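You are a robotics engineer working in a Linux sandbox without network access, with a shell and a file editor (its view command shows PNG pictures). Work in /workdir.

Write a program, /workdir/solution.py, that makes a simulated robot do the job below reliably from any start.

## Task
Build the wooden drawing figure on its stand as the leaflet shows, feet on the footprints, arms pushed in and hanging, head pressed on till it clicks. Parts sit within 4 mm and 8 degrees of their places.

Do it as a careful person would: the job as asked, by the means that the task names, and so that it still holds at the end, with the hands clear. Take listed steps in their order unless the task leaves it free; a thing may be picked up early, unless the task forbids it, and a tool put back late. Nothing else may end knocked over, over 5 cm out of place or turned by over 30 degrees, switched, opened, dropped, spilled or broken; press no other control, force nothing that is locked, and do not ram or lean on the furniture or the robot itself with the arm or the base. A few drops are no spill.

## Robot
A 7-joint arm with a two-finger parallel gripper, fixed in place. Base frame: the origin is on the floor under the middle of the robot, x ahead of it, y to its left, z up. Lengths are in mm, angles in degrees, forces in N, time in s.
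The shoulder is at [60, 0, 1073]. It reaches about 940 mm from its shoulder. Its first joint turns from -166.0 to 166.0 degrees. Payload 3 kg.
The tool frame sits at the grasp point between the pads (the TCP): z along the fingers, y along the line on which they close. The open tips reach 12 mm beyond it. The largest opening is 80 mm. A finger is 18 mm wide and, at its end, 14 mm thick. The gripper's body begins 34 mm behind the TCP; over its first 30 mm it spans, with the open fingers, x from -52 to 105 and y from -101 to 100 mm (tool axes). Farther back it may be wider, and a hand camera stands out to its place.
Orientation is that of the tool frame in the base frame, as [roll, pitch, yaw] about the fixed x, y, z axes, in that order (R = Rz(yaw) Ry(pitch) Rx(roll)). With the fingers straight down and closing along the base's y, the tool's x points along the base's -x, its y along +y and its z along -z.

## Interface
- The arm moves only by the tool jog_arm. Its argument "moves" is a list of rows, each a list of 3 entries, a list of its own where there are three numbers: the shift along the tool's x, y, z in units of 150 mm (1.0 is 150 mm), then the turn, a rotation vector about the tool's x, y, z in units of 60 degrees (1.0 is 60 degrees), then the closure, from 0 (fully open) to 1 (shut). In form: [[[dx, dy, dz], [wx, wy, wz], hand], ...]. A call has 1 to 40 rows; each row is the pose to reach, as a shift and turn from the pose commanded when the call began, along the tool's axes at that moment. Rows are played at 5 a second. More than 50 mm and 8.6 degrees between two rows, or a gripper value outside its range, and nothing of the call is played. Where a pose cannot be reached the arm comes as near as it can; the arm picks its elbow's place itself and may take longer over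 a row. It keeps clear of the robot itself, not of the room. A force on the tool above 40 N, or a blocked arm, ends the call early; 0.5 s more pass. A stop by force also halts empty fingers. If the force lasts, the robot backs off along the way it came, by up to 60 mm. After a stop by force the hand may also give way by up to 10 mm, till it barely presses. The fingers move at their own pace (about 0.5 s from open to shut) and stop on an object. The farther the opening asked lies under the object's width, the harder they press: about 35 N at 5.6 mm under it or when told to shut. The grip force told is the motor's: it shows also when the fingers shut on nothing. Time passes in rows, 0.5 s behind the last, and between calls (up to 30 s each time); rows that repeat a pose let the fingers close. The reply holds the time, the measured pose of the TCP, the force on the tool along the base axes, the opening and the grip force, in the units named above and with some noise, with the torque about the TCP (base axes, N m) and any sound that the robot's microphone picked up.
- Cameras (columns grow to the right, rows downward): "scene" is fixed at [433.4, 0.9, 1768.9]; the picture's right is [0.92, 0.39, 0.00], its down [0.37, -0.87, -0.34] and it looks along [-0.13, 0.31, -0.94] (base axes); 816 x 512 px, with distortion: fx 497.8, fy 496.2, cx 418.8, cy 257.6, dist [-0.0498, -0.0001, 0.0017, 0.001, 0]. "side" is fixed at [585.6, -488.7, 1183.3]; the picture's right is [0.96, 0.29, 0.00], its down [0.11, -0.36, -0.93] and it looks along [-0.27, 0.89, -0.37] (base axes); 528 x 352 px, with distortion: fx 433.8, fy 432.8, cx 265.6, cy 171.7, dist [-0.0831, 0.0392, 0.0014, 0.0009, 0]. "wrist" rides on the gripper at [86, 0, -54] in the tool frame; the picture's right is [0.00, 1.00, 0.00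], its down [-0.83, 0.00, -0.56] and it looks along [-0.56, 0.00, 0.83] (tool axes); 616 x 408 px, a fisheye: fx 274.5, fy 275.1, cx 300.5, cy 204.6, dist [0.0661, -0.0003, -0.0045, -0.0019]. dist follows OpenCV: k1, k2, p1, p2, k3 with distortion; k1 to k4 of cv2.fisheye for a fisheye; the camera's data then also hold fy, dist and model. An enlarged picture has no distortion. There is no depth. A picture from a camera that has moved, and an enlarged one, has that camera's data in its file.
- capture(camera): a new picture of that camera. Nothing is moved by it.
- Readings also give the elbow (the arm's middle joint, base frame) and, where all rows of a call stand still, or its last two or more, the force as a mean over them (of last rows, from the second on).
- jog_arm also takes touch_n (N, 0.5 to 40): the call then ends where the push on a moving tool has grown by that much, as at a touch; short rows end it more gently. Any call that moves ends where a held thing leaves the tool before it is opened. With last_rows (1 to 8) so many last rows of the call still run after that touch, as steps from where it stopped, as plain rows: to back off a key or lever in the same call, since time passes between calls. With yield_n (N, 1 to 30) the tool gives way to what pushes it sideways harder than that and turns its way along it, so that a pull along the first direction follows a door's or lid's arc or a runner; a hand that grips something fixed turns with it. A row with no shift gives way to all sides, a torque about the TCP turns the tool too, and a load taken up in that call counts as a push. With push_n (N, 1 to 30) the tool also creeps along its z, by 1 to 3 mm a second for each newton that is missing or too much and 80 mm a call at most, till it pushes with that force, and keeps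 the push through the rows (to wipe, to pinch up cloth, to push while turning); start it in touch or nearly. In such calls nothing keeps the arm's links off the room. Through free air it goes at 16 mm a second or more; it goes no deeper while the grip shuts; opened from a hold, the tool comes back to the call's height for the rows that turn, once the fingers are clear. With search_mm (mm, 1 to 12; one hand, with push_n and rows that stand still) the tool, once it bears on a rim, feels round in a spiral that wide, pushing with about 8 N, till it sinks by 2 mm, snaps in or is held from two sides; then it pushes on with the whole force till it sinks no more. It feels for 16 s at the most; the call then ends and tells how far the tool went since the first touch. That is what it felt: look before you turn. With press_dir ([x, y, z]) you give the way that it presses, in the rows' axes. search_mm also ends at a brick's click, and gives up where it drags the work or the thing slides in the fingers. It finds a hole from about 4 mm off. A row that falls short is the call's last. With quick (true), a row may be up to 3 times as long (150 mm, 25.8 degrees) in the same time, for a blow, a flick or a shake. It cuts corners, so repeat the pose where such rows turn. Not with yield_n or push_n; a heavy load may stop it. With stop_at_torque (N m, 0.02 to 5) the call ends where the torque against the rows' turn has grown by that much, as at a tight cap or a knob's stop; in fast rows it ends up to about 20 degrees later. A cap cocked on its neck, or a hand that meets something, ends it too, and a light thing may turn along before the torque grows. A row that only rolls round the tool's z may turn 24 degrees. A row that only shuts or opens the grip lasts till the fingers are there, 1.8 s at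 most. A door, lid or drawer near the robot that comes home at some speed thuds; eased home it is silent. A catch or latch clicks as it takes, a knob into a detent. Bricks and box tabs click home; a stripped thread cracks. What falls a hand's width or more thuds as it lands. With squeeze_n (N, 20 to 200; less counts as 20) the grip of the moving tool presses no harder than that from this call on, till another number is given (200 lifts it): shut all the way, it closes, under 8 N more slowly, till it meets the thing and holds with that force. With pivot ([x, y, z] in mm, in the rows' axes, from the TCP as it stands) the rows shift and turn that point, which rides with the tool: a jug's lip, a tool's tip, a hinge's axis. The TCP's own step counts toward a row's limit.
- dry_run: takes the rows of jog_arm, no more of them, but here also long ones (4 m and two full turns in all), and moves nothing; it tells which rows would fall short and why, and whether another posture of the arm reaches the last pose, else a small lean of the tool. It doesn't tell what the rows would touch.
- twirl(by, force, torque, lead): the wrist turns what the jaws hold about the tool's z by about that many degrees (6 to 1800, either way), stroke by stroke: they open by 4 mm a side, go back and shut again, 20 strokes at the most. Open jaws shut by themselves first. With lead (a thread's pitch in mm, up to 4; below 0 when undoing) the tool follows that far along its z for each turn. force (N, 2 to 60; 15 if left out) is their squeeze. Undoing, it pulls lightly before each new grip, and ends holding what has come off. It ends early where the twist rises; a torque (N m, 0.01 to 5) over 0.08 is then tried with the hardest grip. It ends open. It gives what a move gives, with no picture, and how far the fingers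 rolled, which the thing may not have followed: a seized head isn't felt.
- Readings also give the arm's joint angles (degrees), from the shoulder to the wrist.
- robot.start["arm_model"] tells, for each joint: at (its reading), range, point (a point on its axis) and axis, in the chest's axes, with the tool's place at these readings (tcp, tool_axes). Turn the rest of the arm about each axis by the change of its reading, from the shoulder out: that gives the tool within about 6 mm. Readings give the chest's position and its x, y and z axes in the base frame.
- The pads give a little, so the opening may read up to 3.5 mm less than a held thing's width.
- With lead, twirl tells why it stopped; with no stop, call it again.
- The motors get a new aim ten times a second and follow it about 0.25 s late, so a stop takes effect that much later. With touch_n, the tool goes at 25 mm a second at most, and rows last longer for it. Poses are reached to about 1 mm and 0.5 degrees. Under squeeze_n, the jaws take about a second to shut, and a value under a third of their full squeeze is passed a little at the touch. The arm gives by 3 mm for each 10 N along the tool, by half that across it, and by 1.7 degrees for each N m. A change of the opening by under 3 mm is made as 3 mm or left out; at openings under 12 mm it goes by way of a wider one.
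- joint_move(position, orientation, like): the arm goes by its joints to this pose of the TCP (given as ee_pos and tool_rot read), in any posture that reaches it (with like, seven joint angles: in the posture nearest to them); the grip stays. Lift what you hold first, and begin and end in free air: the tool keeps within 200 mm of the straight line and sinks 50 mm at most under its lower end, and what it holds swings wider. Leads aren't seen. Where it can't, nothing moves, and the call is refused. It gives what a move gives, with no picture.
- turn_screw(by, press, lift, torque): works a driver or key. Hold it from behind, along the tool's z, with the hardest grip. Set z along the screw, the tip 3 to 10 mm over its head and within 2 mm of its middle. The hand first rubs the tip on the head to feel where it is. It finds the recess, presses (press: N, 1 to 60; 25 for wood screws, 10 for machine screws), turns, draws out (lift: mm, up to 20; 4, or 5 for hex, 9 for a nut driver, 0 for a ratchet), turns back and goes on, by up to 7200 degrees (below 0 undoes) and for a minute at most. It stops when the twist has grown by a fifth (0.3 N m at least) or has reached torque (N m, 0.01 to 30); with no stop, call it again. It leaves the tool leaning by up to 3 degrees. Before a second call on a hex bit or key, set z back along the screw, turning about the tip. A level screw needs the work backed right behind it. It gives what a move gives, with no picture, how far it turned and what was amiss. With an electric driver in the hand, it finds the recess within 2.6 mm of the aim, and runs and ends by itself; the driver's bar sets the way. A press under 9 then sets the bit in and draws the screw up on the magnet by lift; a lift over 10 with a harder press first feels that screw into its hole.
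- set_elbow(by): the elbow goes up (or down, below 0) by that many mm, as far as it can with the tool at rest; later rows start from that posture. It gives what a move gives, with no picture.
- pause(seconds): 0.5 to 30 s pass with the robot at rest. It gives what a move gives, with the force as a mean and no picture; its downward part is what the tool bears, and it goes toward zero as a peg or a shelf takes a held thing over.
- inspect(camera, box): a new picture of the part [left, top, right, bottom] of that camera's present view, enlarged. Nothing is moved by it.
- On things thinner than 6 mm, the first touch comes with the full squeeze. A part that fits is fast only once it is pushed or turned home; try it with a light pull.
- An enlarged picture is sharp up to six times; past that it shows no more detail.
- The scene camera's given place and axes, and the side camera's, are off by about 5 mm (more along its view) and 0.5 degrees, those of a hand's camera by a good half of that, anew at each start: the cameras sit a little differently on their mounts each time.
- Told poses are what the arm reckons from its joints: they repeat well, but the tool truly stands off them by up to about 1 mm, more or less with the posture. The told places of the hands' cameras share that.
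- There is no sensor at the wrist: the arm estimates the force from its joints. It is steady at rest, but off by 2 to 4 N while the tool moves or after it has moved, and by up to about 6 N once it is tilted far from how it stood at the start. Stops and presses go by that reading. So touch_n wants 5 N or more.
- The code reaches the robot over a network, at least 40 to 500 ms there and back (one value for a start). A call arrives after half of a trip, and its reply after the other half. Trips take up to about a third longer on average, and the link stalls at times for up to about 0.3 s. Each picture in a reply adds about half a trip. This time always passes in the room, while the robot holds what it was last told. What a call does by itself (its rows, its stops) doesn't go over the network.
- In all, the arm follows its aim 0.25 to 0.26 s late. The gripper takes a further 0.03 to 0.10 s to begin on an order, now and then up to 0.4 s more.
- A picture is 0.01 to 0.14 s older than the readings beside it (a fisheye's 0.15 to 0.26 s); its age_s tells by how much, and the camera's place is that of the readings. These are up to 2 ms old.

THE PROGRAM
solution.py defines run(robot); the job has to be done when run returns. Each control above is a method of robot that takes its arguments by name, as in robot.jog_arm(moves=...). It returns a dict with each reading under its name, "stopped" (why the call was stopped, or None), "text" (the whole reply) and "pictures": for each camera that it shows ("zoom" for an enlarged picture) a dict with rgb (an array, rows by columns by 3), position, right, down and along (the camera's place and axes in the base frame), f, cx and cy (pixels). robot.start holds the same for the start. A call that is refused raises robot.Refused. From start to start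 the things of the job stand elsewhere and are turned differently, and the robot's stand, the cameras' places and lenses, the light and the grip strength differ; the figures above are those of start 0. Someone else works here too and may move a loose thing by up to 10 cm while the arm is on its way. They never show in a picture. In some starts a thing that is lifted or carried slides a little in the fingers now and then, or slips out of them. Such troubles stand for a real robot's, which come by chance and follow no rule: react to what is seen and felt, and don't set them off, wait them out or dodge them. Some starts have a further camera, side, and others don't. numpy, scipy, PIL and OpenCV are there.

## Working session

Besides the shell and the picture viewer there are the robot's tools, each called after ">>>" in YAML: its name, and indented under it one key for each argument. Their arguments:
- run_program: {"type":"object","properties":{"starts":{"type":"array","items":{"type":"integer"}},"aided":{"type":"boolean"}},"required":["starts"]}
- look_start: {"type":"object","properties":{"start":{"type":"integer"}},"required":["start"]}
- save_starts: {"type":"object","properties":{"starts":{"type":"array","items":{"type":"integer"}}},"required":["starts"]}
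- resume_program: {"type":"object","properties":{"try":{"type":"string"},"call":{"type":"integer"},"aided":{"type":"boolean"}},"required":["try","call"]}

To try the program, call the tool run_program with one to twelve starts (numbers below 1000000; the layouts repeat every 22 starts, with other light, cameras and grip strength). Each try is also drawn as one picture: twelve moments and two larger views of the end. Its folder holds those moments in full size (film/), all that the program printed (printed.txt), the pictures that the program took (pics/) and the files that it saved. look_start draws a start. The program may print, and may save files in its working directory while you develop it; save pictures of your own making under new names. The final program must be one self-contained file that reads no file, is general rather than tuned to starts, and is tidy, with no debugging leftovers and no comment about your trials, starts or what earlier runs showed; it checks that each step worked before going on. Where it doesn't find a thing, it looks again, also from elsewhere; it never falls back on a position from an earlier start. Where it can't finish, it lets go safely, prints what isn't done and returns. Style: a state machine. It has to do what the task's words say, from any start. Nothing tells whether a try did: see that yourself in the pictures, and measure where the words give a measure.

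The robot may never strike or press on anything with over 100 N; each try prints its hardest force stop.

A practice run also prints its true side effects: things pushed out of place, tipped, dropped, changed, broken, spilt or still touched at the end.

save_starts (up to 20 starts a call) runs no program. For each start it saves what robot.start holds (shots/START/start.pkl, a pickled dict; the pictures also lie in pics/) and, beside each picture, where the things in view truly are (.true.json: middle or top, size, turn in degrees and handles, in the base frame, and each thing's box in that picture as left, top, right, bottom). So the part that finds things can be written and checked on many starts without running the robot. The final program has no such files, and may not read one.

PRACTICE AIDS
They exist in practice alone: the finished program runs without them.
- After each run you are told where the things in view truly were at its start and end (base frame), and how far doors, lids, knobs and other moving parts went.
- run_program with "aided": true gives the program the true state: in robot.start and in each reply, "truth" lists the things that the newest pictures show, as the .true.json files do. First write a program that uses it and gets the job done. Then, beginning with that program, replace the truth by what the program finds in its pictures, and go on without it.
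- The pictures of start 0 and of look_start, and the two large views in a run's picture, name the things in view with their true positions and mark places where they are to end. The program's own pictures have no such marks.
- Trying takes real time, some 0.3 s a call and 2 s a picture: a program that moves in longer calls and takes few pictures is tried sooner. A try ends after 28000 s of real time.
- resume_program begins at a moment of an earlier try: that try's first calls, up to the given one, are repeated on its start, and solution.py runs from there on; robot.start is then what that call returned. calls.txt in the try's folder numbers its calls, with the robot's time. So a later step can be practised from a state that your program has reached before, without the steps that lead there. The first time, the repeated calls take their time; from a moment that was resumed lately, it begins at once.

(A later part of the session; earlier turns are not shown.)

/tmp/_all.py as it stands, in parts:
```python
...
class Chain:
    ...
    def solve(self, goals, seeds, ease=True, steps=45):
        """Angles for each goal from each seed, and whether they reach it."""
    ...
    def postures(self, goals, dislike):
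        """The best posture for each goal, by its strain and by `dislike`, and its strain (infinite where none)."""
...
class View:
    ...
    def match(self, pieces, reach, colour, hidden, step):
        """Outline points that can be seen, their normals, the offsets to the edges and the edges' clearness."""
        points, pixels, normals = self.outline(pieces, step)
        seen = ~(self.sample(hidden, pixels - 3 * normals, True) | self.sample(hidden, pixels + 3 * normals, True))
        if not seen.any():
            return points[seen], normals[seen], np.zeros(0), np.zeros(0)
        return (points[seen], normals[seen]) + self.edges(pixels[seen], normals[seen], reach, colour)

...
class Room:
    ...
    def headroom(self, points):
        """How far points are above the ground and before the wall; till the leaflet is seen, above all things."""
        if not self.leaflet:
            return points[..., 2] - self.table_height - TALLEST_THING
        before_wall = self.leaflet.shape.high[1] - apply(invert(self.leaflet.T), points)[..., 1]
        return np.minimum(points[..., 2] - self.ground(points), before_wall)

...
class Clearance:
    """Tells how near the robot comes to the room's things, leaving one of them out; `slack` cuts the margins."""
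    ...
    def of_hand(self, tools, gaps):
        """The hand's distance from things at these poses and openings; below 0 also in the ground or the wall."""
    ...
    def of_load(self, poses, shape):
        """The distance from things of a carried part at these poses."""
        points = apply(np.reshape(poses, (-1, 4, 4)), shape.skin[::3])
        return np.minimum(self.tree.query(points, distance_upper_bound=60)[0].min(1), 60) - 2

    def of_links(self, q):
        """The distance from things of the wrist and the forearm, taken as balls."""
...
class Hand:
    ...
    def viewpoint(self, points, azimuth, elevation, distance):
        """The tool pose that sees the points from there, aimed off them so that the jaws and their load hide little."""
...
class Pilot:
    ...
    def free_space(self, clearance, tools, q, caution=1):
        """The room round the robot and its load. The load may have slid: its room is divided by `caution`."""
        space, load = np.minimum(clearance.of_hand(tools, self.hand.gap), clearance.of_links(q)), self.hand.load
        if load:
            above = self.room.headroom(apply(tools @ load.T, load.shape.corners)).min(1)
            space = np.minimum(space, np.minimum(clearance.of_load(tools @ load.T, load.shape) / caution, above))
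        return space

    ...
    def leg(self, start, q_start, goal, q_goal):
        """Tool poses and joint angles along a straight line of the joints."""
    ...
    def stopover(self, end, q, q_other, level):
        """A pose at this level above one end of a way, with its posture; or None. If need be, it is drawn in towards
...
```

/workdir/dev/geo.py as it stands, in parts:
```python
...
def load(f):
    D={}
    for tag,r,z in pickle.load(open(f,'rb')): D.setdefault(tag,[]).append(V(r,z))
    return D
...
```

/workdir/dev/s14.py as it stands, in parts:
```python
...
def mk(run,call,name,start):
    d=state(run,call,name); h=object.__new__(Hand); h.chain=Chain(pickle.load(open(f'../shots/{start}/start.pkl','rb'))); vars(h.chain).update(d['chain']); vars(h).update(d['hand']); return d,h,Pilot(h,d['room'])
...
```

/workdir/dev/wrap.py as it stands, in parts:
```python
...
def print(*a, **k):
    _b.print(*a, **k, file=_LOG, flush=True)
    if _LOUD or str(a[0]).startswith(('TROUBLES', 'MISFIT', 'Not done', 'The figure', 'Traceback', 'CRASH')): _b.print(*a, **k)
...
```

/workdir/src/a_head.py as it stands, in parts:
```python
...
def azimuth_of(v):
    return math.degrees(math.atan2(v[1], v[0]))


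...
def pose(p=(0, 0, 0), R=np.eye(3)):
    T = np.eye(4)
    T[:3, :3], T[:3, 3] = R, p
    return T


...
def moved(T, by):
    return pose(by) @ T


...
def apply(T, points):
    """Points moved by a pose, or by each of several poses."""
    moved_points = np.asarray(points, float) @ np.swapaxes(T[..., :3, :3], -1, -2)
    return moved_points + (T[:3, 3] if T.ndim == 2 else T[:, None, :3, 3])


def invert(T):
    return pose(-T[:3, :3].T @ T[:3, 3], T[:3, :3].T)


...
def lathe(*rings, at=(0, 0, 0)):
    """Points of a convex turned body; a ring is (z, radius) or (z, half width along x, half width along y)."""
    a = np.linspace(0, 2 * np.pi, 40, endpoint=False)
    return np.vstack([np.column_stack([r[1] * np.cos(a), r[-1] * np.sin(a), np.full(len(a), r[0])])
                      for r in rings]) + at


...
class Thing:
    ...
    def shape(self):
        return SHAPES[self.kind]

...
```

View /tmp/m.png

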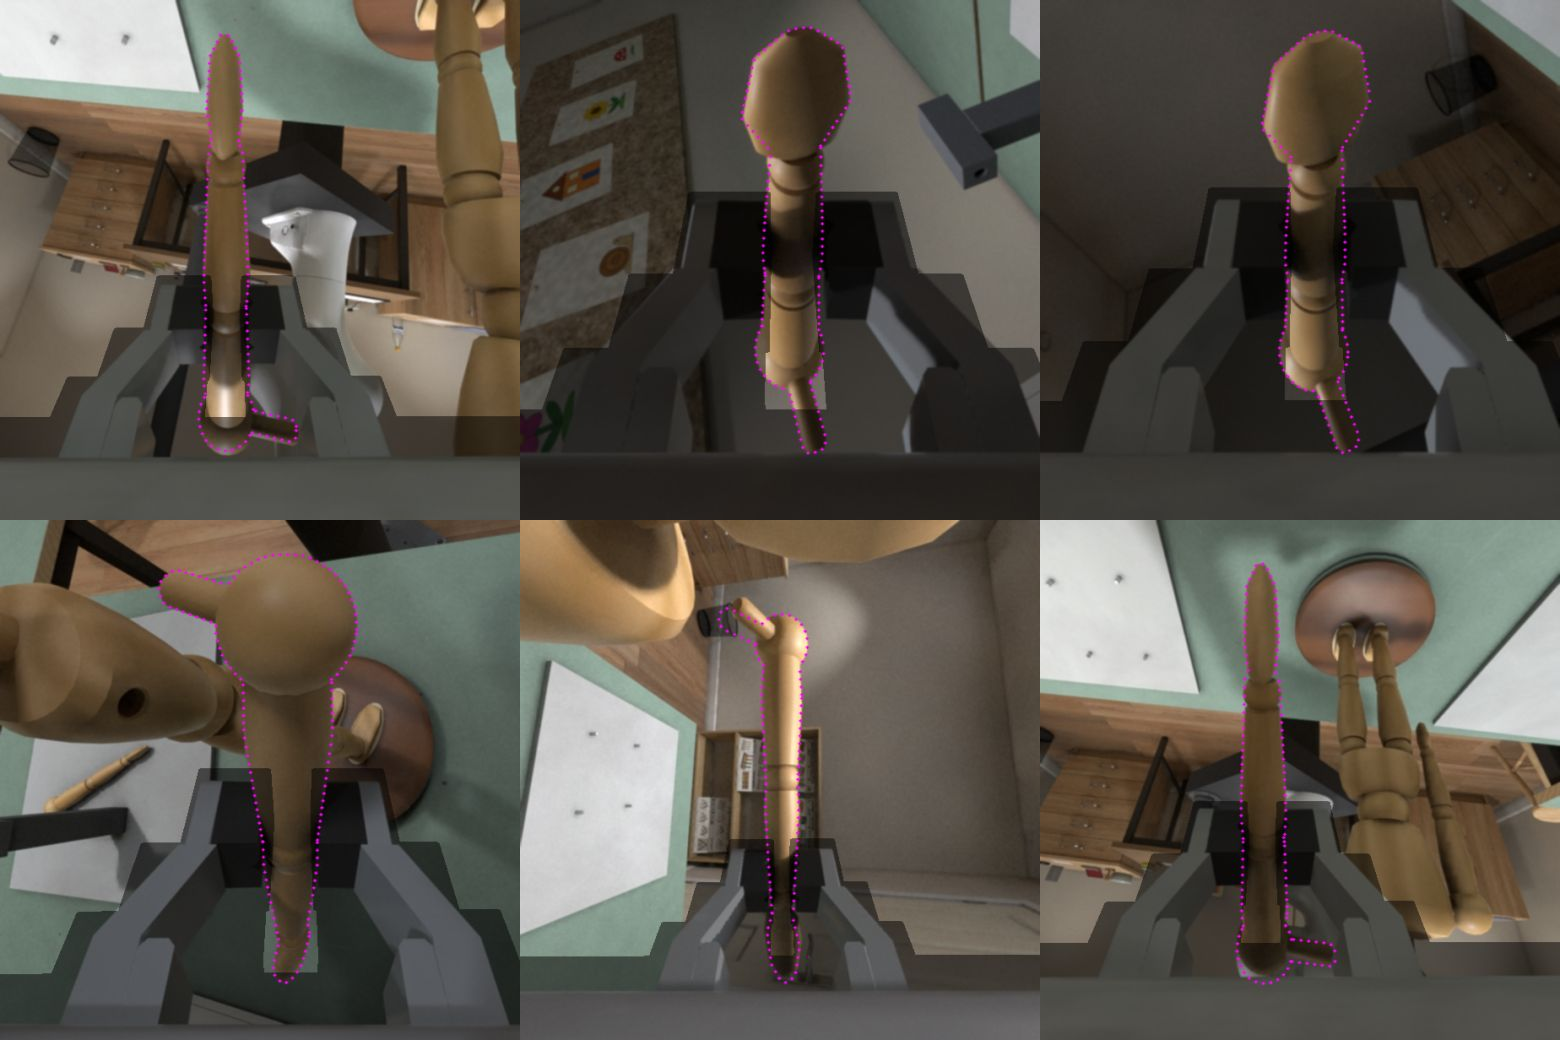

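```bash
cd /workdir/dev; cat > s34.py <<'E'
from s14 import *
d,h,P=mk('047_start34',866,'recover',12); room=d['room']; cl=Clearance(room,h.chain); F=pose(room.stand.T[:3,3]-22*Z,room.leaflet.T[:3,:3])
print(h.q.round(),h.chain.low,h.chain.high,apply(invert(F),h.at[:3,3]),h.at[:3,2]@F[:3,:3],'space',P.free_space(cl,h.at[None],h.q[None]),cl.of_hand(h.at,h.gap),cl.of_links(h.q[None]),cl.of_load(h.at@h.load.T,h.load.shape))
centre=room.stand.T[:3,3]; pts=centre + lathe((0, 190), (150, 150))
goal=h.viewpoint(pts,azimuth_of(-centre),75,520); (q,),(s,)=h.chain.postures(goal,lambda q: np.abs(q - h.q).max(1) / 200); print(q.round(),s,apply(invert(F),goal[:3,3]))
ends,q_ends=np.array([h.at,goal]),np.array([h.q,q]); low,high=np.sort(ends[:,2,3])
for level in np.r_[np.arange(low, high - 20, 45), high + np.array([0, 25, 50, 80, 120, 170, 230, 300, 380])]:
    lower = np.flatnonzero(ends[:, 2, 3] < level - 1)
    st = [P.stopover(ends[i], q_ends[i], q_ends[1 - i], level) for i in lower]
    stops = [(ends[0], q_ends[0]), *filter(None, st), (goal, q)]
    legs = [P.leg(*a, *b) for a, b in zip(stops, stops[1:])]
    print(round(level),[s is not None for s in st],[(round(cl.of_hand(t,h.gap).min()),round(cl.of_links(qq).min()),round(cl.of_load(t@h.load.T,h.load.shape).min()),round(room.headroom(apply(t@h.load.T,h.load.shape.corners)).min())) for t,qq in legs])
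E
python s34.py; grep -c REFUSED ../runs/047_start34/log.txt; cat > s35.py <<'E'
import glob,re,collections
D=collections.defaultdict(list)
for f in sorted(glob.glob('/workdir/runs/0[3-9]*/log.txt')):
    if int(f.split('/')[3][:3])<36: continue
    for l in open(f):
        m=re.match(r'  PLAN (?:left |right )?(\w+ ?\w*) tilt (\d+) cost (\S+) .*exit \[',l)
        if m and 'REST' not in l: c=float(m.group(3)); D[m.group(1)].append(c-20 if c>20 else c)
for k,v in D.items(): print(k,len(v),'median',sorted(v)[len(v)//2],[round(x,1) for x in sorted(v)[-14:]])
E
python s35.py
```

```text
[ 57.   8.  -4. 133. -68.  83.  67.] [-164.  -99. -164.    6. -164.  -33. -209.] [164.  99. 164. 174. 164. 179. 119.] [102.51 -89.68 254.16] [ 0.95 -0.07 -0.32] space [1.47] [1.47] [28.2] [53.11]
[ 47.  -1.  -0.  89. -15. 107.  15.] 0.013779354369591336 [ 25.92 -65.59 534.74]
993 [] [(-21, 21, 53, 237)]
1038 [True] [(-2, 28, 53, 237), (-11, 304, 58, 282)]
1083 [True] [(-1, 28, 53, 237), (-2, 322, 58, 327)]
1128 [True] [(-2, 28, 53, 237), (8, 328, 58, 351)]
1173 [True] [(-3, 28, 53, 237), (28, 332, 58, 351)]
1218 [True] [(-4, 28, 53, 237), (30, 333, 58, 351)]
1274 [True] [(-8, 28, 53, 237), (30, 333, 58, 351)]
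1299 [True, True] [(-9, 28, 53, 237), (30, 333, 58, 351), (30, 333, 58, 351)]
1324 [True, True] [(-11, 28, 53, 237), (30, 333, 58, 351), (30, 332, 58, 350)]
1354 [True, True] [(-13, 28, 53, 237), (30, 333, 58, 351), (30, 330, 58, 348)]
1394 [True, True] [(-18, 28, 52, 237), (30, 333, 58, 351), (30, 325, 58, 343)]
1444 [True, True] [(-23, 28, 52, 237), (30, 368, 58, 375), (30, 332, 58, 350)]
1504 [True, True] [(-26, 28, 52, 237), (30, 398, 58, 375), (30, 333, 58, 351)]
1574 [True, True] [(-26, 28, 52, 237), (30, 398, 58, 375), (30, 333, 58, 351)]
1654 [True, True] [(-26, 28, 50, 237), (30, 555, 58, 566), (30, 333, 58, 351)]
0
lower leg 77 median 0.0 [0.1, 0.1, 0.1, 0.1, 0.1, 1.4, 1.6, 1.7, 1.7, 1.8, 1.8, 2.5, 20.0, 20.0]
thigh 76 median 0.0 [1.2, 1.3, 1.3, 1.5, 1.5, 1.6, 1.6, 1.7, 1.8, 1.8, 1.8, 2.6, 2.6, 20.0]
hip block 37 median 0.0 [0.0, 0.0, 0.1, 0.1, 0.1, 0.1, 0.1, 0.1, 0.7, 1.2, 1.2, 1.2, 1.4, 3.2]
waist ball 41 median 0.01 [0.1, 0.1, 0.1, 0.1, 0.1, 0.1, 0.1, 0.1, 0.1, 0.2, 0.2, 0.2, 1.9, 2.8]
chest block 42 median 0.0 [0.2, 0.2, 0.5, 0.5, 0.7, 0.9, 1.0, 1.3, 1.7, 1.8, 2.0, 2.3, 2.3, 2.8]
head 43 median 1.3 [1.4, 2.3, 2.4, 2.4, 2.5, 2.6, 2.6, 2.6, 3.0, 3.1, 3.1, 3.2, 4.4, 4.5]
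arm 95 median 3.55 [7.3, 7.4, 8.0, 8.2, 9.1, 9.6, 9.7, 10.2, 10.2, 10.7, 11.7, 12.0, 12.0, 12.6]
```

```bash
cd /workdir/dev; cat > s36.py <<'E'
from s14 import *
for run,call,st in (('047_start35',1274,13),('043_start29',1193,7)):
    d,h,P=mk(run,call,'recover',st); room=d['room']; cl=Clearance(room,h.chain); F=pose(room.stand.T[:3,3]-22*Z,room.leaflet.T[:3,:3]); plan=d['plan']
    goal=moved(plan.goal.T@invert(h.load.T),plan.goal.out*plan.goal.standoff); (q,),(ok,)=h.chain.solve(goal,[plan.q],ease=False,steps=20)
    ends,q_ends=np.array([h.at,goal]),np.array([h.q,q]); low,high=np.sort(ends[:,2,3])
    print(run,h.q.round(),q.round(),ok,apply(invert(F),ends[:,:3,3]).round().tolist(),P.free_space(cl,ends,q_ends))
    for level in high + np.array([0, 50, 120, 230]):
        lower = np.flatnonzero(ends[:, 2, 3] < level - 1)
        s = [P.stopover(ends[i], q_ends[i], q_ends[1 - i], level) for i in lower]
        stops = [(ends[0], q_ends[0]), *filter(None, s), (goal, q)]
        legs = [P.leg(*a, *b) for a, b in zip(stops, stops[1:])]
        print('  ',round(level),[x is not None for x in s],[(round(cl.of_hand(t,h.gap).min()),round(cl.of_links(qq).min()),round(cl.of_load(t@h.load.T,h.load.shape).min()),round(room.headroom(apply(t@h.load.T,h.load.shape.corners)).min())) for t,qq in legs])
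E
python s36.py
```

```text
047_start35 [  16.   30.    2.  116.    1.   49. -173.] [ 36.   6.   7. 142. 105.  78. -60.] True [[287.0, -67.0, 74.0], [-116.0, -44.0, 276.0]] [19.13 -1.2 ]
   1015 [True] [(19, 194, 58, 50), (-26, 219, 8, 189)]
   1065 [True, True] [(19, 194, 58, 50), (-26, 269, 7, 235), (-2, 219, 54, 264)]
   1135 [True, True] [(18, 194, 58, 50), (-24, 339, 30, 310), (-4, 219, 54, 264)]
   1245 [True, True] [(12, 194, 58, 50), (30, 346, 58, 349), (-8, 219, 54, 264)]
043_start29 [119.  53. -52. 108.  30.  50. 101.] [  14.   19.    4.  136.   20.   41. -148.] True [[-95.0, 129.0, 66.0], [302.0, -28.0, 74.0]] [-0.55  6.75]
   815 [True] [(24, -1, 53, 50), (-27, -94, 29, -70)]
   865 [True, True] [(24, -1, 53, 50), (-26, -86, 39, -25), (6, 191, 58, 50)]
   935 [True, True] [(24, -1, 53, 50), (-22, -29, 58, 38), (4, 191, 58, 50)]
   1045 [True, True] [(24, -1, 53, 50), (8, 178, 58, 141), (-2, 191, 58, 50)]
```

```bash
cd /workdir; wc -l src/*.py; ls runs | tail -20; cat dev/build.sh; cat dev/ed.py
```

```text
   291 src/a_head.py
    71 src/b_chain.py
   253 src/c_vision.py
   247 src/d_find.py
   187 src/e_room.py
   100 src/e_tell.py
   206 src/f_hand.py
   345 src/g_plan.py
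   605 src/h_job.py
  2305 total
040_start28
041_start28
042_start26
043_start23
043_start25
043_start27
043_start29
043_start31
043_start32
044_start31
045_start32
046_start32
047_start33
047_start34
047_start35
047_start37
047_start44
047_start45
047_start46
047_start47
#!/bin/bash
# build.sh final | dev [extra python] | resume RUNDIR CALL STATE [extra python]
cd /workdir
cat src/[a-y]_*.py > solution.py
[ "$1" = final ] && exit
cat dev/wrap.py >> solution.py
if [ "$1" = resume ]; then
  f=$(ls runs/$2*/s$(printf %04d $3)_$4.xz runs/$2*/*/s$(printf %04d $3)_$4.xz 2>/dev/null | head -1)
  echo "_RESUME = ($3, '$(base64 -w0 $f)')" >> solution.py; echo "$5" >> solution.py
else echo "$2" >> solution.py; fi
python -c "import ast;ast.parse(open('solution.py').read())"
def sub(f,a,b,n=1):
    f='/workdir/'+f; s=open(f).read(); assert s.count(a)>=1,(f,a[:70]); open(f,'w').write(s.replace(a,b) if n==0 else s.replace(a,b,n))
def between(f,a,b,new):
    f='/workdir/'+f; s=open(f).read(); i=s.index(a); j=s.index(b,i); open(f,'w').write(s[:i]+new+s[j:])
A,B,C,D,E,T,H,G,J,W='src/a_head.py src/b_chain.py src/c_vision.py src/d_find.py src/e_room.py src/e_tell.py src/f_hand.py src/g_plan.py src/h_job.py dev/wrap.py'.split()
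```

```bash
cd /workdir; cat src/f_hand.py
```

```text
# ---------------------------------------------------------------------------------------------------- the robot

class Trouble(Exception):
    """A step went otherwise than planned."""


class Refusal(Trouble):
    """The robot would not make a move."""


class Collision(Trouble):
    """The arm ran into something."""


class Hand:
    """Moves the robot's tool, takes pictures with its camera and keeps its latest readings.

    `load` is the part in the jaws, with its pose in the tool frame. The camera's told places differ from those that
    follow from the tool's readings by `camera_offset`; `mount` is how it truly sits, against its nominal pose.
    """

    def __init__(self, robot):
        self.robot, self.chain = robot, Chain(robot.start)
        self.closure, self.load, self.rested = 0.0, None, True
        self.note(robot.start)
        self.lens = robot.start["pictures"]["wrist"]
        self.camera_offset = self.lens["position"] - (self.at @ CAMERA)[:3, 3]
        self.mount, self.gains = np.eye(4), np.ones(3)

    def note(self, reply):
        self.at = pose(reply["ee_pos"], Rotation.from_euler("xyz", reply["tool_rot"], degrees=True).as_matrix())
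        self.q, self.gap = np.array(reply["joint angles"], float), reply["finger_gap"]
        self.stopped, self.heard = reply.get("stopped"), str(reply.get("heard", ""))

    def order(self, control, **arguments):
        self.rested = False
        try:
            self.note(control(**arguments))
        except self.robot.Refused as refusal:
            raise Refusal(f"the robot refused a move: {refusal}") from refusal
        if self.load and self.gap < EMPTY_GAP:
            self.load = None
            raise Trouble("the part slipped out of the fingers")
        if self.stopped and "touch_n" not in arguments:
            raise Collision(f"the arm was stopped: {self.stopped}")

    def trace(self, tools, touch=None):
        """Goes through these poses in short steps. With `touch` (N), tells whether a touch ended the move."""
        changes = [invert(self.at) @ tool for tool in tools]
        rows = [[list(T[:3, 3] / 150), list(rotation_vector(T[:3, :3]) / 60), self.closure] for T in changes]
        self.order(self.robot.jog_arm, moves=rows, **({"touch_n": touch} if touch else {}))
        return bool(self.stopped)

    def slide(self, goal, step=30, touch=None):
        """Goes straight to a pose."""
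        change = invert(self.at) @ goal
        way, twist = change[:3, 3], rotation_vector(change[:3, :3])
        count = int(np.clip(max(np.linalg.norm(way) / step, np.linalg.norm(twist) / 5) + 1, 1, 40))
        shares = np.arange(1, count + 1) / count
        return self.trace([self.at @ moved(turn(twist, share), way * share) for share in shares], touch)

    def swing(self, tools, q):
        """Goes to the last of these poses by the joints, else through all of them; tells whether it got there."""
        goal = tools[-1]
        angles = Rotation.from_matrix(goal[:3, :3]).as_euler("xyz", degrees=True)
        try:
            self.order(self.robot.joint_move, position=list(goal[:3, 3]), orientation=list(angles), like=list(q))
        except Refusal:
            self.trace(tools)
        return np.abs(self.at - goal)[:3].max(0) @ [30, 30, 30, 1] < 6 and np.abs(self.q - q).max() < 30

    def set_gap(self, gap):
        self.load, self.closure = None, float(np.clip(1 - gap / 80, 0, 1))
        self.order(self.robot.jog_arm, moves=[[[0, 0, 0], [0, 0, 0], self.closure]] * 2)

    def wait(self, seconds):
        self.order(self.robot.pause, seconds=seconds)
        self.rested = True

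    def carried(self):
        return Thing(self.load.kind, self.at @ self.load.T)

    def viewpoint(self, points, azimuth, elevation, distance):
        """The tool pose that sees the points from there, aimed off them so that the jaws and their load hide little."""
        along = -turn(np.cross(heading(azimuth), Z), elevation)[:3, :3] @ heading(azimuth)
        straight = pose((points.min(0) + points.max(0)) / 2 - distance * along, axes(along, heading(azimuth - 90)))
        aims = grid((8, 18), (0, 20, -20, 32, -32)) if self.load else np.array([(8, 0)])
        tools = np.array([straight @ turn(X, -lead) @ turn(Y, swerve) @ invert(CAMERA) for lead, swerve in aims])
        shares = share_in_sight(tools, some(points, 200), self.gap, self.load.pieces if self.load else ())
        return tools[np.argmax(shares - np.linalg.norm(aims, axis=1) / 400)]

    def photograph(self, points, of_load=False):
        """An enlarged picture of the hand camera that takes in these points."""
        if not self.rested:
            self.wait(0.5)
        local = apply(invert(self.at @ CAMERA), points)
        off_axis = np.hypot(local[:, 0], local[:, 1]) + 1e-9
        angle = np.arctan2(off_axis, local[:, 2])
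        radius = self.lens["f"] * angle * (1 + self.lens["dist"][0] * angle ** 2)
        size = np.array(self.lens["rgb"].shape[1::-1])
        pixels = np.clip(local[:, :2] * (radius / off_axis)[:, None] + [self.lens["cx"], self.lens["cy"]], 0, size)
        half = int(np.clip(np.ptp(pixels, axis=0).max() / 2 + 12, 50, size[1] / 2 - 4))
        middle = np.clip((pixels.min(0) + pixels.max(0)) / 2, half, size - half).astype(int)
        reply = self.robot.inspect(camera="wrist", box=[int(n) for n in (*(middle - half), *(middle + half))])
        view = View(reply["pictures"]["zoom"], self.gains)
        view.told = moved(view.told, -self.camera_offset)
        self.gains, view.T = view.gains, view.told @ self.mount
        view.covered = view.silhouette([apply(self.at, p) for p in hand_pieces(self.gap, 0.5)[:7]], 2)
        if self.load and not of_load:
            view.covered |= view.silhouette(self.carried().pieces, round(1.5 * view.scale(self.at[:3, 3])))
        return view


class Pilot:
    """Takes the hand through free air, on the lowest way that keeps it and its load clear of all things."""

    def __init__(self, hand, room):
        self.hand, self.room, self.chain = hand, room, hand.chain

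    def free_space(self, clearance, tools, q, caution=1):
        """The room round the robot and its load. The load may have slid: its room is divided by `caution`."""
        space, load = np.minimum(clearance.of_hand(tools, self.hand.gap), clearance.of_links(q)), self.hand.load
        if load:
            above = self.room.headroom(apply(tools @ load.T, load.shape.corners)).min(1)
            space = np.minimum(space, np.minimum(clearance.of_load(tools @ load.T, load.shape) / caution, above))
        return space

    def can_slide(self, clearance, start, end, margin):
        """Whether the straight way between two poses near the present one is within reach and clear."""
        tools = line(start, end)
        q, reached = self.chain.solve(tools, np.tile(self.hand.q, (len(tools), 1)), ease=False, steps=12)
        return reached.all() and self.free_space(clearance, tools, q).min() >= margin

    def leg(self, start, q_start, goal, q_goal):
        """Tool poses and joint angles along a straight line of the joints."""
        count = int(max(np.abs(q_goal - q_start).max() / 1.5, 3))
        share = np.linspace(0, 1, count + 1)[:, None]
        q = q_start + share * (q_goal - q_start)
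        tools = self.chain.forward(q)[0]
        tools[:, :3, 3] += (1 - share) * (start - tools[0])[:3, 3] + share * (goal - tools[-1])[:3, 3]
        tools[-1] = goal
        return tools, q

    def stopover(self, end, q, q_other, level):
        """A pose at this level above one end of a way, with its posture; or None. If need be, it is drawn in towards
        the robot and turned part way to the posture at the other end."""
        shares = np.array([[0], [0.15], [0.3], [0.5]])
        seeds = q + shares * (q_other - q)
        tools = self.chain.forward(seeds)[0]
        tools[:, :3, 3] = end[:3, 3] + (level - end[2, 3]) * (Z - 2 * shares * heading(azimuth_of(end[:3, 3])))
        postures, reached = self.chain.solve(tools, seeds, ease=False, steps=20)
        return (tools[reached][0], postures[reached][0]) if reached.any() else None

    def route(self, clearance, goal, q_goal, margin, caution):
        """The legs of a clear way to the goal, or None."""
        ends, q_ends = np.array([self.hand.at, goal]), np.array([self.hand.q, q_goal])
        space_at_ends = self.free_space(clearance, ends, q_ends, caution)
        if space_at_ends[1] < 0:
            return None
        low, high = np.sort(ends[:, 2, 3])
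        for level in np.r_[np.arange(low, high - 20, 45), high + np.array([0, 25, 50, 80, 120, 170, 230, 300, 380])]:
            lower = np.flatnonzero(ends[:, 2, 3] < level - 1)
            stops = [self.stopover(ends[i], q_ends[i], q_ends[1 - i], level) for i in lower]
            stops = [(ends[0], q_ends[0]), *filter(None, stops), (goal, q_goal)]
            legs = [self.leg(*a, *b) for a, b in zip(stops, stops[1:])]
            tools, q = (np.concatenate(column) for column in zip(*legs))
            from_ends = np.linalg.norm(tools[:, None, :3, 3] - ends[:, :3, 3], axis=2)
            wanted = np.minimum(margin, (space_at_ends - 1.5 + 0.1 * from_ends).min(1))
            if np.all(self.free_space(clearance, tools, q, caution) >= wanted):
                return legs
        return None

    def travel(self, *goals, like=None):
        """Goes to the first of these poses that can be reached, in a posture like the given one; tells if it did."""
        clearance = Clearance(self.room, self.chain)
        for margin, caution in ((28, 2), (TRANSIT_MARGIN, 1.5), (3, 1)):
            for goal in goals:
                if like is None:
                    (q,), (strain,) = self.chain.postures(goal, lambda q: np.abs(q - self.hand.q).max(1) / 200)
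                    reached = np.isfinite(strain)
                else:
                    (q,), (reached,) = self.chain.solve(goal, [like], ease=False, steps=20)
                legs = self.route(clearance, goal, q, margin, caution) if reached else None
                if legs and self.follow(legs):
                    return True
        return False

    def follow(self, legs):
        for tools, q in legs:
            for rows in np.array_split(np.arange(1, len(q)), math.ceil(len(q) / 30)):
                if not self.hand.swing(tools[rows], q[rows[-1]]):
                    return False
        return True

    def views(self, points, *sights, details=()):
        """Pictures of the points, or of each of these details of them, from about these (azimuth, elevation,
        distance), where the hand can get there."""
        views = []
        options = [(0, 0, 1), (0, 8, 1), (15, 0, 1), (-15, 0, 1), (0, 8, 1.25), (0, -10, 1), (30, 0, 1), (-30, 0, 1)]
        for azimuth, elevation, distance in sights:
            poses = [self.hand.viewpoint(points, azimuth + a, elevation + e, distance * d) for a, e, d in options]
            if self.travel(*poses):
                views += [self.hand.photograph(detail) for detail in details or [points]]
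        return views
```

```bash
cd /workdir; cat src/g_plan.py
```

```text
# ---------------------------------------------------------------------------------------------------- planning

@dataclass(eq=False)
class Grip:
    """A way to take a part: the tool's pose in the part's frame, the width held, the opening and the arm's posture.

    With a `twist` the jaws come askew and turn a lying part square as they close. With `overhead` the hand comes
    down from above rather than along its fingers.
    """
    T: np.ndarray
    width: float
    opening: float
    cost: float = 0
    twist: float = 0
    overhead: bool = False
    q: np.ndarray = None

    def on(self, part):
        """The tool's pose at which the jaws close."""
        tool = part.T @ self.T
        return turn(Z, self.twist, tool[:3, 3]) @ tool if self.twist else tool


@dataclass(eq=False)
class Goal:
    """Where a part is to go: into a slot, turned by `spin` about its peg, or (with no slot) to rest at T.

    `watched` are groups of points that the hand camera should have in sight there.
    """
    T: np.ndarray
    cost: float = 0
    slot: Slot = None
    spin: float = 0
    standoff: float = 50
    watched: tuple = ()

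    @property
    def out(self):
        return self.T[:3, :3] @ self.slot.axis if self.slot else Z


@dataclass(eq=False)
class Plan:
    """How a part gets to its goal: the grip, the shifts that lift it out, and the arm's posture at the goal."""
    part: Thing
    grip: Grip
    goal: Goal
    q: np.ndarray
    cost: float
    exit: list = ()


def lean_of(tools):
    return np.degrees(np.arccos(np.clip(-tools[..., 2, 2], -1, 1)))


def approach(tools, overhead):
    """The poses that lead to a grip, from the grip outwards."""
    near = [backed(tools, back) for back in (0, 20, LAST_LOOK)]
    return near + [moved(near[-1], Z * far) if overhead else backed(near[-1], far) for far in (25, 50, 75, 100)]


def blindness(grips, goal):
    """For each grip, the cost of what the hand camera would not see of the goal's watched points."""
    tools, gap = goal.T @ np.array([grip.T for grip in grips]), np.mean([grip.width for grip in grips])
    shares = np.reshape([share_in_sight(tools, points, gap) for points in goal.watched], (-1, len(grips)))
    return 4 * ramp(shares, 0.8, 0.3).sum(0)


def slot_goals(room, slot):
    """The ways in which a part can go into a slot. An arm is best let go when it nearly hangs."""
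    seat = room.seat(slot)
    if slot.kind == "arm":
        spins = np.outer((0, 10, 17, 25, 35, 45, 60, 75, 90), (1, -1)).ravel()[1:]
        watched = apply(seat, np.vstack(SHAPES["arm"].pieces[:2])[::13]), some(room.built["chest block"].skin, 40)
        return [Goal(seat @ turn(slot.axis, spin), abs(spin) / 40, slot, spin, 70, watched) for spin in spins]
    spins = range(0, 360, 15 if slot.kind in ROUND else 360 if slot.kind == "lower leg" else 180)
    top = max([part.corners[:, 2].max() for part in room.built.values()] + [seat[2, 3] + slot.travel])
    return [Goal(seat @ turn(slot.axis, spin), 0, slot, spin, top - seat[2, 3] + 35) for spin in spins]


def rest_goals(room, part, lift=0):
    """Free, level places to put a part down, best standing, else the way it lay; `lift` mm above the ground."""
    spots = np.column_stack([grid(*[np.arange(-600, 601, 25)] * 2) + room.stand.T[:2, 3], np.zeros(49 ** 2)])
    spots[:, 2] = room.ground(spots)
    reach = part.shape.radius if part.kind == "arm" else 40
    level = np.ptp(room.ground(spots[:, None] + lathe((0, reach))[::5]), axis=1) < 1
    handy = np.abs(np.linalg.norm(spots[:, :2], axis=1) - 550) < 150
    safe = (room.table.depth(spots) > 80) & (room.table.smooth_round(spots) > 0.6 * reach)
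    spots = spots[level & handy & safe & (room.headroom(spots + 200 * Z) > 190)]
    space = cKDTree(room.obstacles(part)[:, :2]).query(spots[:, :2])[0]
    merit = np.minimum(space, 140) - 0.1 * np.linalg.norm(spots - part.middle, axis=1)
    merit[space < reach + 15] = -np.inf
    attitudes = [(part.T[:3, :3], 3)] + [(np.eye(3), 0)] * (part.kind not in ("head", "arm"))
    goals = []
    while len(goals) < 60 and np.isfinite(merit).any():
        spot = spots[merit.argmax()]
        for R, cost in attitudes:
            T = pose(R=R)
            T = moved(T, -np.r_[apply(T, part.shape.middle)[:2], apply(T, part.shape.corners)[:, 2].min()])
            goals += [Goal(moved(H @ T, spot + lift * Z), cost + (140 - merit.max()) / 50) for H in headings(0, 30)]
        merit[np.linalg.norm(spots - spot, axis=1) < 90] = -np.inf
    return goals


class Planner:
    """Chooses how to grip a part so that the hand is clear of all things both where it takes it and where it goes."""

    def __init__(self, room, chain, part, slack=0.0):
        self.room, self.chain, self.part = room, chain, part
        self.clearance, self.skin = Clearance(room, chain, part, room.slack + slack), Cloud(part.shape.skin)

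    def price(self, ways, comfort):
        """The cost and the posture for candidates whose hand passes these (tool poses, gaps); the first is the end."""
        space = np.full(len(ways[0][0]), 99.0)
        for tools, gaps in ways:
            rows = space >= 0
            space[rows] = np.minimum(space[rows], self.clearance.of_hand(tools[rows], gaps[rows]))
        cost, postures = np.full(len(space), np.inf), np.zeros((len(space), 7))
        rows = np.flatnonzero(space >= 0)
        if len(rows):
            q, strain = self.chain.postures(ways[0][0][rows], lambda q: 9 * ramp(self.clearance.of_links(q), 25, 0))
            for tools, _ in ways[::2]:
                passed, reached = self.chain.solve(tools[rows], q, ease=False, steps=10)
                roomy = np.minimum(passed - self.chain.low, self.chain.high - passed).min(1) > 7
                strain[~reached | ~roomy | (self.clearance.of_links(passed) < 5)] = np.inf
            cost[rows], postures[rows] = 0.3 * strain + ramp(space[rows], comfort, 0) ** 2, q
        for failed in self.room.shunned:
            cost += ramp(np.linalg.norm((ways[0][0] - failed)[:, :3] * [60, 60, 60, 1], axis=(1, 2)), 50, 10)
        return cost, postures

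    def candidates(self, twists):
        """All grips with about level jaws, from above or from the side, the cheapest first."""
        part, grips = self.part, []
        leans, depths = np.arange(-130, 131, 10), (3, 5.5, 8)
        tips = np.array([turn(Y, lean) @ pose(R=axes(-Z, X)) @ shift(z=-depth) for lean in leans for depth in depths])
        shallow = np.tile([0.05, 0, 0.25], len(leans))
        end_on = 0.5 * ramp(np.abs(np.repeat(leans, len(depths)) + 58), 35, 15)
        for site in GRIP_SITES[part.kind]:
            hand = np.vstack(hand_pieces(site.width + 9))
            for spin in site.spins or azimuth_of(part.T[2, :3]) + np.arange(0, 360, 15):
                poses = shift(z=site.height) @ turn(Z, spin) @ turn(X, site.skew) @ tips
                tools = part.T @ poses
                roll, lean = np.abs(tools[:, 2, 1]), lean_of(tools)
                costs = site.cost + shallow + end_on + (lean / 60) ** 2 + 2 * roll
                rows = np.flatnonzero((roll < 0.4) & (lean < 95))
                rows = rows[self.room.headroom(apply(tools[rows], hand)).min(1) >= 0]
                for twist in twists:
                    span = round((site.width + 22 * abs(heading(twist)[1])) / heading(twist)[0])
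                    grips += [Grip(poses[i], site.width, span + play, costs[i] + cost + abs(twist) / 30, twist)
                              for i in rows for play, cost in ((16, 0), (9, 0.5))]
        return sorted(grips, key=lambda grip: grip.cost)

    def suits(self, grip):
        """Whether the hand meets the part with its pads alone."""
        entry = invert(self.part.T) @ grip.on(self.part)
        checks = [(grip.T, grip.width + RELEASE_PLAY)] + [(entry, grip.opening)] * bool(grip.twist)
        return (all(self.skin.from_hand([backed(T, back) for back in (0, 12, 25)], gap, 0.6).min() >= 0
                    for T, gap in checks) and self.skin.from_hand(grip.T, grip.width + 1.5, 0).min() >= 0)

    def grips(self, enough=70, twists=(0,)):
        """Grips that the hand can get to."""
        candidates, found = self.candidates(twists), []
        for first in range(0, len(candidates), 150):
            batch = np.array(candidates[first:first + 150])
            tools, gaps = np.array([g.on(self.part) for g in batch]), np.array([g.opening for g in batch])
            rows = np.flatnonzero(self.clearance.of_hand(tools, gaps) >= 0)
            rows = rows[np.array([self.suits(grip) for grip in batch[rows]], bool)]
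            for overhead in (False, True):
                costs, postures = self.price([(way, gaps[rows]) for way in approach(tools[rows], overhead)], 14)
                found += [replace(grip, cost=grip.cost + cost, overhead=overhead, q=q)
                          for grip, cost, q in zip(batch[rows], costs, postures) if np.isfinite(cost)]
                rows = rows[np.isinf(costs)]
            if len(found) >= enough:
                break
        return found

    def placings(self, grips, goals, enough=25):
        """Plans that take the part with one of the grips to one of the goals, the cheapest first."""
        pairs = [(grip, goal) for grip in grips for goal in goals]
        if not pairs:
            return []
        tools = np.array([goal.T @ grip.T for grip, goal in pairs])
        costs = np.array([grip.cost + goal.cost for grip, goal in pairs]) + (lean_of(tools) / 70) ** 2
        costs += np.transpose([blindness(grips, goal) for goal in goals]).ravel()
        order = [i for i in np.argsort(costs) if lean_of(tools[i]) < 100]
        plans = []
        for first in range(0, len(order), 100):
            rows = order[first:first + 100]
            ends, widths = tools[rows], np.array([pairs[i][0].width for i in rows])
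            lifts = np.array([pose(pairs[i][1].out * pairs[i][1].standoff) - np.eye(4) for i in rows])
            ways = [(backed(ends, back), widths + RELEASE_PLAY) for back in (0, 20, 45, 60, BACK_OFF)]
            ways += [(ends + lifts * share, widths) for share in (0.12, 0.3, 0.6, 1)]
            plans += [Plan(self.part, *pairs[i], q, costs[i] + cost)
                      for i, cost, q in zip(rows, *self.price(ways, 5)) if np.isfinite(cost)]
            if len(plans) >= enough:
                break
        return sorted(plans, key=lambda plan: plan.cost)

    def exit(self, grip):
        """Shifts that take the gripped part from its place into free air, round what is above it; or None."""
        start, hold, shape = grip.on(self.part), invert(grip.T), self.part.shape
        turning = [turn(Z, grip.twist * share, start[:3, 3]) @ self.part.T for share in np.linspace(0, 1, 6)]
        space = self.clearance.of_load(turning, shape)
        least = min(2, space[0] - 1)
        asides = [0 * X] + [heading(azimuth) * far for far in (40, 90) for azimuth in range(0, 360, 45)]
        for rise, aside in product((20, 4), asides) if space.min() >= least else ():
            corners = [0 * Z, rise * Z, rise * Z + aside]
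            way = np.concatenate([line(moved(start, a), moved(start, b)) for a, b in zip(corners, corners[1:])])
            tools = np.concatenate([way, [moved(way[-1], Z * z) for z in range(30, 181, 10)]])
            hand, load = self.clearance.of_hand(tools, grip.width), self.clearance.of_load(tools @ hold, shape)
            if hand.min() >= 0 and load.min() >= least:
                tight = np.flatnonzero(np.minimum(hand, load)[len(way):] < TRANSIT_MARGIN)
                shifts = corners[1:] * bool(aside.any()) + [corners[-1] + Z * (40 + 10 * max(tight, default=-1))]
                poses = [moved(start, by) for by in shifts]
                if self.chain.solve(poses, [grip.q] * len(poses), ease=False, steps=15)[1].all():
                    return shifts
        return None

    def carry(self, grips, goals):
        """The cheapest plan that lifts the part and takes it to one of the goals; or None."""
        while plans := self.placings(grips, goals):
            for plan in plans:
                if plan.grip in grips:
                    plan.exit = self.exit(plan.grip)
                    if plan.exit:
                        return plan
                    grips = [grip for grip in grips if grip is not plan.grip]
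        return None


def plan_step(room, chain, slots, look_ahead=True):
    """The plan for the next of these slots; of a pair, the one that also leaves a good way for the other part."""
    parts = [part for part in room.loose if part.kind == slots[0].kind]
    options = []
    for part in parts:
        planner = Planner(room, chain, part)
        grips = planner.grips()
        options += [plan for plan in (planner.carry(grips, slot_goals(room, slot)) for slot in slots) if plan]
    if look_ahead and len(slots) > 1 and len(parts) > 1:
        for plan in options:
            others = [slot for slot in slots if slot is not plan.goal.slot]
            second = plan_step(room.after(plan), chain, others, False)
            plan.cost += second.cost if second else 20
    return min(options, key=lambda plan: plan.cost, default=None)


def detours(room, chain, kind):
    """Plans that put a part of this kind, or else one that is in its way, down elsewhere."""
    wanted = [part for part in room.loose if part.kind == kind]
    distances = {part: min(np.linalg.norm(part.middle - other.middle) for other in wanted) for part in room.loose}
    for part in sorted((part for part in room.loose if distances[part] < 140), key=distances.get):
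        planner = Planner(room, chain, part)
        most = MOST_TWIST.get(part.kind, 0) * (abs(part.T[2, 2]) < 0.5)
        grips = planner.grips(25, range(-most, most + 1, 15))
        goals = rest_goals(room, part)
        while plan := planner.carry(grips, goals):
            yield plan
            goals = [goal for goal in goals if np.trace(goal.T[:3, :3].T @ plan.goal.T[:3, :3]) < 1.5]


def plan_detour(room, chain, slots):
    """The first detour after which one of the slots can be filled; or None."""
    return next((plan for plan in detours(room, chain, slots[0].kind)
                 if plan_step(room.after(plan), chain, slots, False)), None)


def ways_into_open(room, part, points):
    """Straight shifts that take these points of a part away from things and steps, past none, and to where the wrist
    has more room; the most useful first."""
    rims = [board.skin[board.skin[:, 2] < board.T[2, 3] - 4] for board in room.boards]
    tree, lengths, ways = cKDTree(np.vstack([room.obstacles(part), *rims])), np.arange(0, 111, 10), []
    middle = points.mean(0)
    for azimuth in range(0, 360, 15):
        shifts = np.outer(lengths, heading(azimuth))
        space, depth = tree.query(some(points, 300) + shifts[:, None])[0].min(1), room.table.depth(middle + shifts)
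        above = [tree.query(middle + shifts + by)[0] for by in (90 * Z, 250 * Z + 80 * heading(azimuth_of(-middle)))]
        clear = np.logical_and.accumulate((space > min(space[0] - 2, 6)) & (depth >= min(depth[0], 70)))
        merit = (np.minimum(space, 45) + 0.3 * np.minimum(above, 160).sum(0) - 0.05 * lengths)[clear]
        ways += [(merit[i] - merit[0], shifts[i]) for i in {merit[:most].argmax() for most in (4, 7, 12)} if i > 1]
    return [by for _, by in sorted(ways, key=lambda way: -way[0])]


def fingertip_poses(gap):
    """Tool poses for pushing along x at the origin, with both fingers shut or with one finger of the open hand;
    and how awkward each is."""
    sides = [(0, 0), (6, 0), (-6, 0)] if gap == NUDGE_GAP else [(0, roll) for roll in (12, -12, 30, -30)]
    options = np.array([(*side, *row) for side in sides for row in grid(range(0, 360, 30), NUDGE_LEANS)])
    poses = [shift(y=aside) @ turn(Z, yaw) @ turn(Y, 180 + lean) @ turn(X, roll)
             @ shift(0, -np.sign(roll) * (gap / 2 + 7), -FINGER_REACH) for aside, roll, yaw, lean in options]
    return np.array(poses), np.abs(options) @ [0.05, 0.01, 0, 0.01] + np.abs(np.sin(np.radians(2 * options[:, 2])))


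def nudges(room, chain, part, handle, ways, gap, run_up, lift):
    """Plans that push a part one of these ways, from `run_up` behind its handle and `lift` above the ground."""
    planner, hand, (tips, awkward) = Planner(room, chain, part), np.vstack(hand_pieces(gap)), fingertip_poses(gap)
    for by in ways:
        ahead, push = axes(Z, by), by + unit(by) * (run_up - 10)
        lane = (part.skin - handle) @ ahead
        lane = lane[np.abs(lane[:, 1]) < 10]
        starts = pose(handle + unit(by) * (lane[:, 0].min() - run_up), ahead) @ tips
        above = np.min([room.headroom(apply(starts, hand) + push * share) for share in np.linspace(0, 1, 5)], (0, 2))
        starts[:, 2, 3] -= above - lift
        rows = np.flatnonzero((lift - above < lane[:, 2].max() - 6) & (above < 30))
        rows = rows[planner.skin.from_hand(invert(part.T) @ starts[rows], gap, 0.4) >= 0]
        passed = approach(starts[rows], False) + [moved(starts[rows], push * share) for share in (0.25, 0.5, 0.75, 1)]
        costs, postures = planner.price([(tools, np.full(len(rows), gap)) for tools in passed], 10)
        if np.any(costs < 2.5):
            best = np.argmin(costs + awkward[rows])
            grip = Grip(invert(part.T) @ starts[rows[best]], 0, gap, q=postures[best])
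            yield Plan(part, grip, Goal(moved(part.T, by)), grip.q, costs[best], [push])


def plan_nudge(room, chain, part):
    """A plan that pushes a part into the open with the fingertips, a long part also by one end; or None."""
    shape, body = part.shape, apply(part.T, part.shape.inside)
    handles = [(body.mean(0), ways_into_open(room, part, part.skin))]
    for height in (shape.low[2], shape.high[2]) if shape.radius > 40 else ():
        end = body[np.abs(shape.inside[:, 2] - height) < 22].mean(0)
        handles.append((end, ways_into_open(room, part, part.skin[np.linalg.norm(part.skin - end, axis=1) < 25])))
    for first, last in ((0, 8), (8, 20), (20, None)):
        for (run_up, lift), gap, (handle, ways) in product(((23, 0.1), (13, 0.1), (12, 5)), (NUDGE_GAP, 80), handles):
            if plan := next(nudges(room, chain, part, handle, ways[first:last], gap, run_up, lift), None):
                return plan
    return None


def plan_last_resort(room, chain, kind, nudge_first):
    """A nudge for a part of this kind or any detour, in the hope of a better grip afterwards; or None."""
    pushes = filter(None, (plan_nudge(room, chain, part) for part in room.loose if part.kind == kind))
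    first, second = (pushes, detours(room, chain, kind))[::1 if nudge_first else -1]
    return next(first, None) or next(second, None)


def plan_touch_up(room, chain, slot):
    """A plan that takes a built part where it sits and sets it right; or None. An arm serves to turn the chest."""
    arms = [arm for arm in STEPS[-1] if arm.name in room.built and slot.name in arm.carriers]
    for handle in arms + [slot]:
        planner = Planner(room, chain, room.built[handle.name])
        plans = planner.placings(planner.grips(120), [Goal(room.seat(handle), slot=handle, standoff=0)])
        if plans:
            return plans[0]
    return None
```

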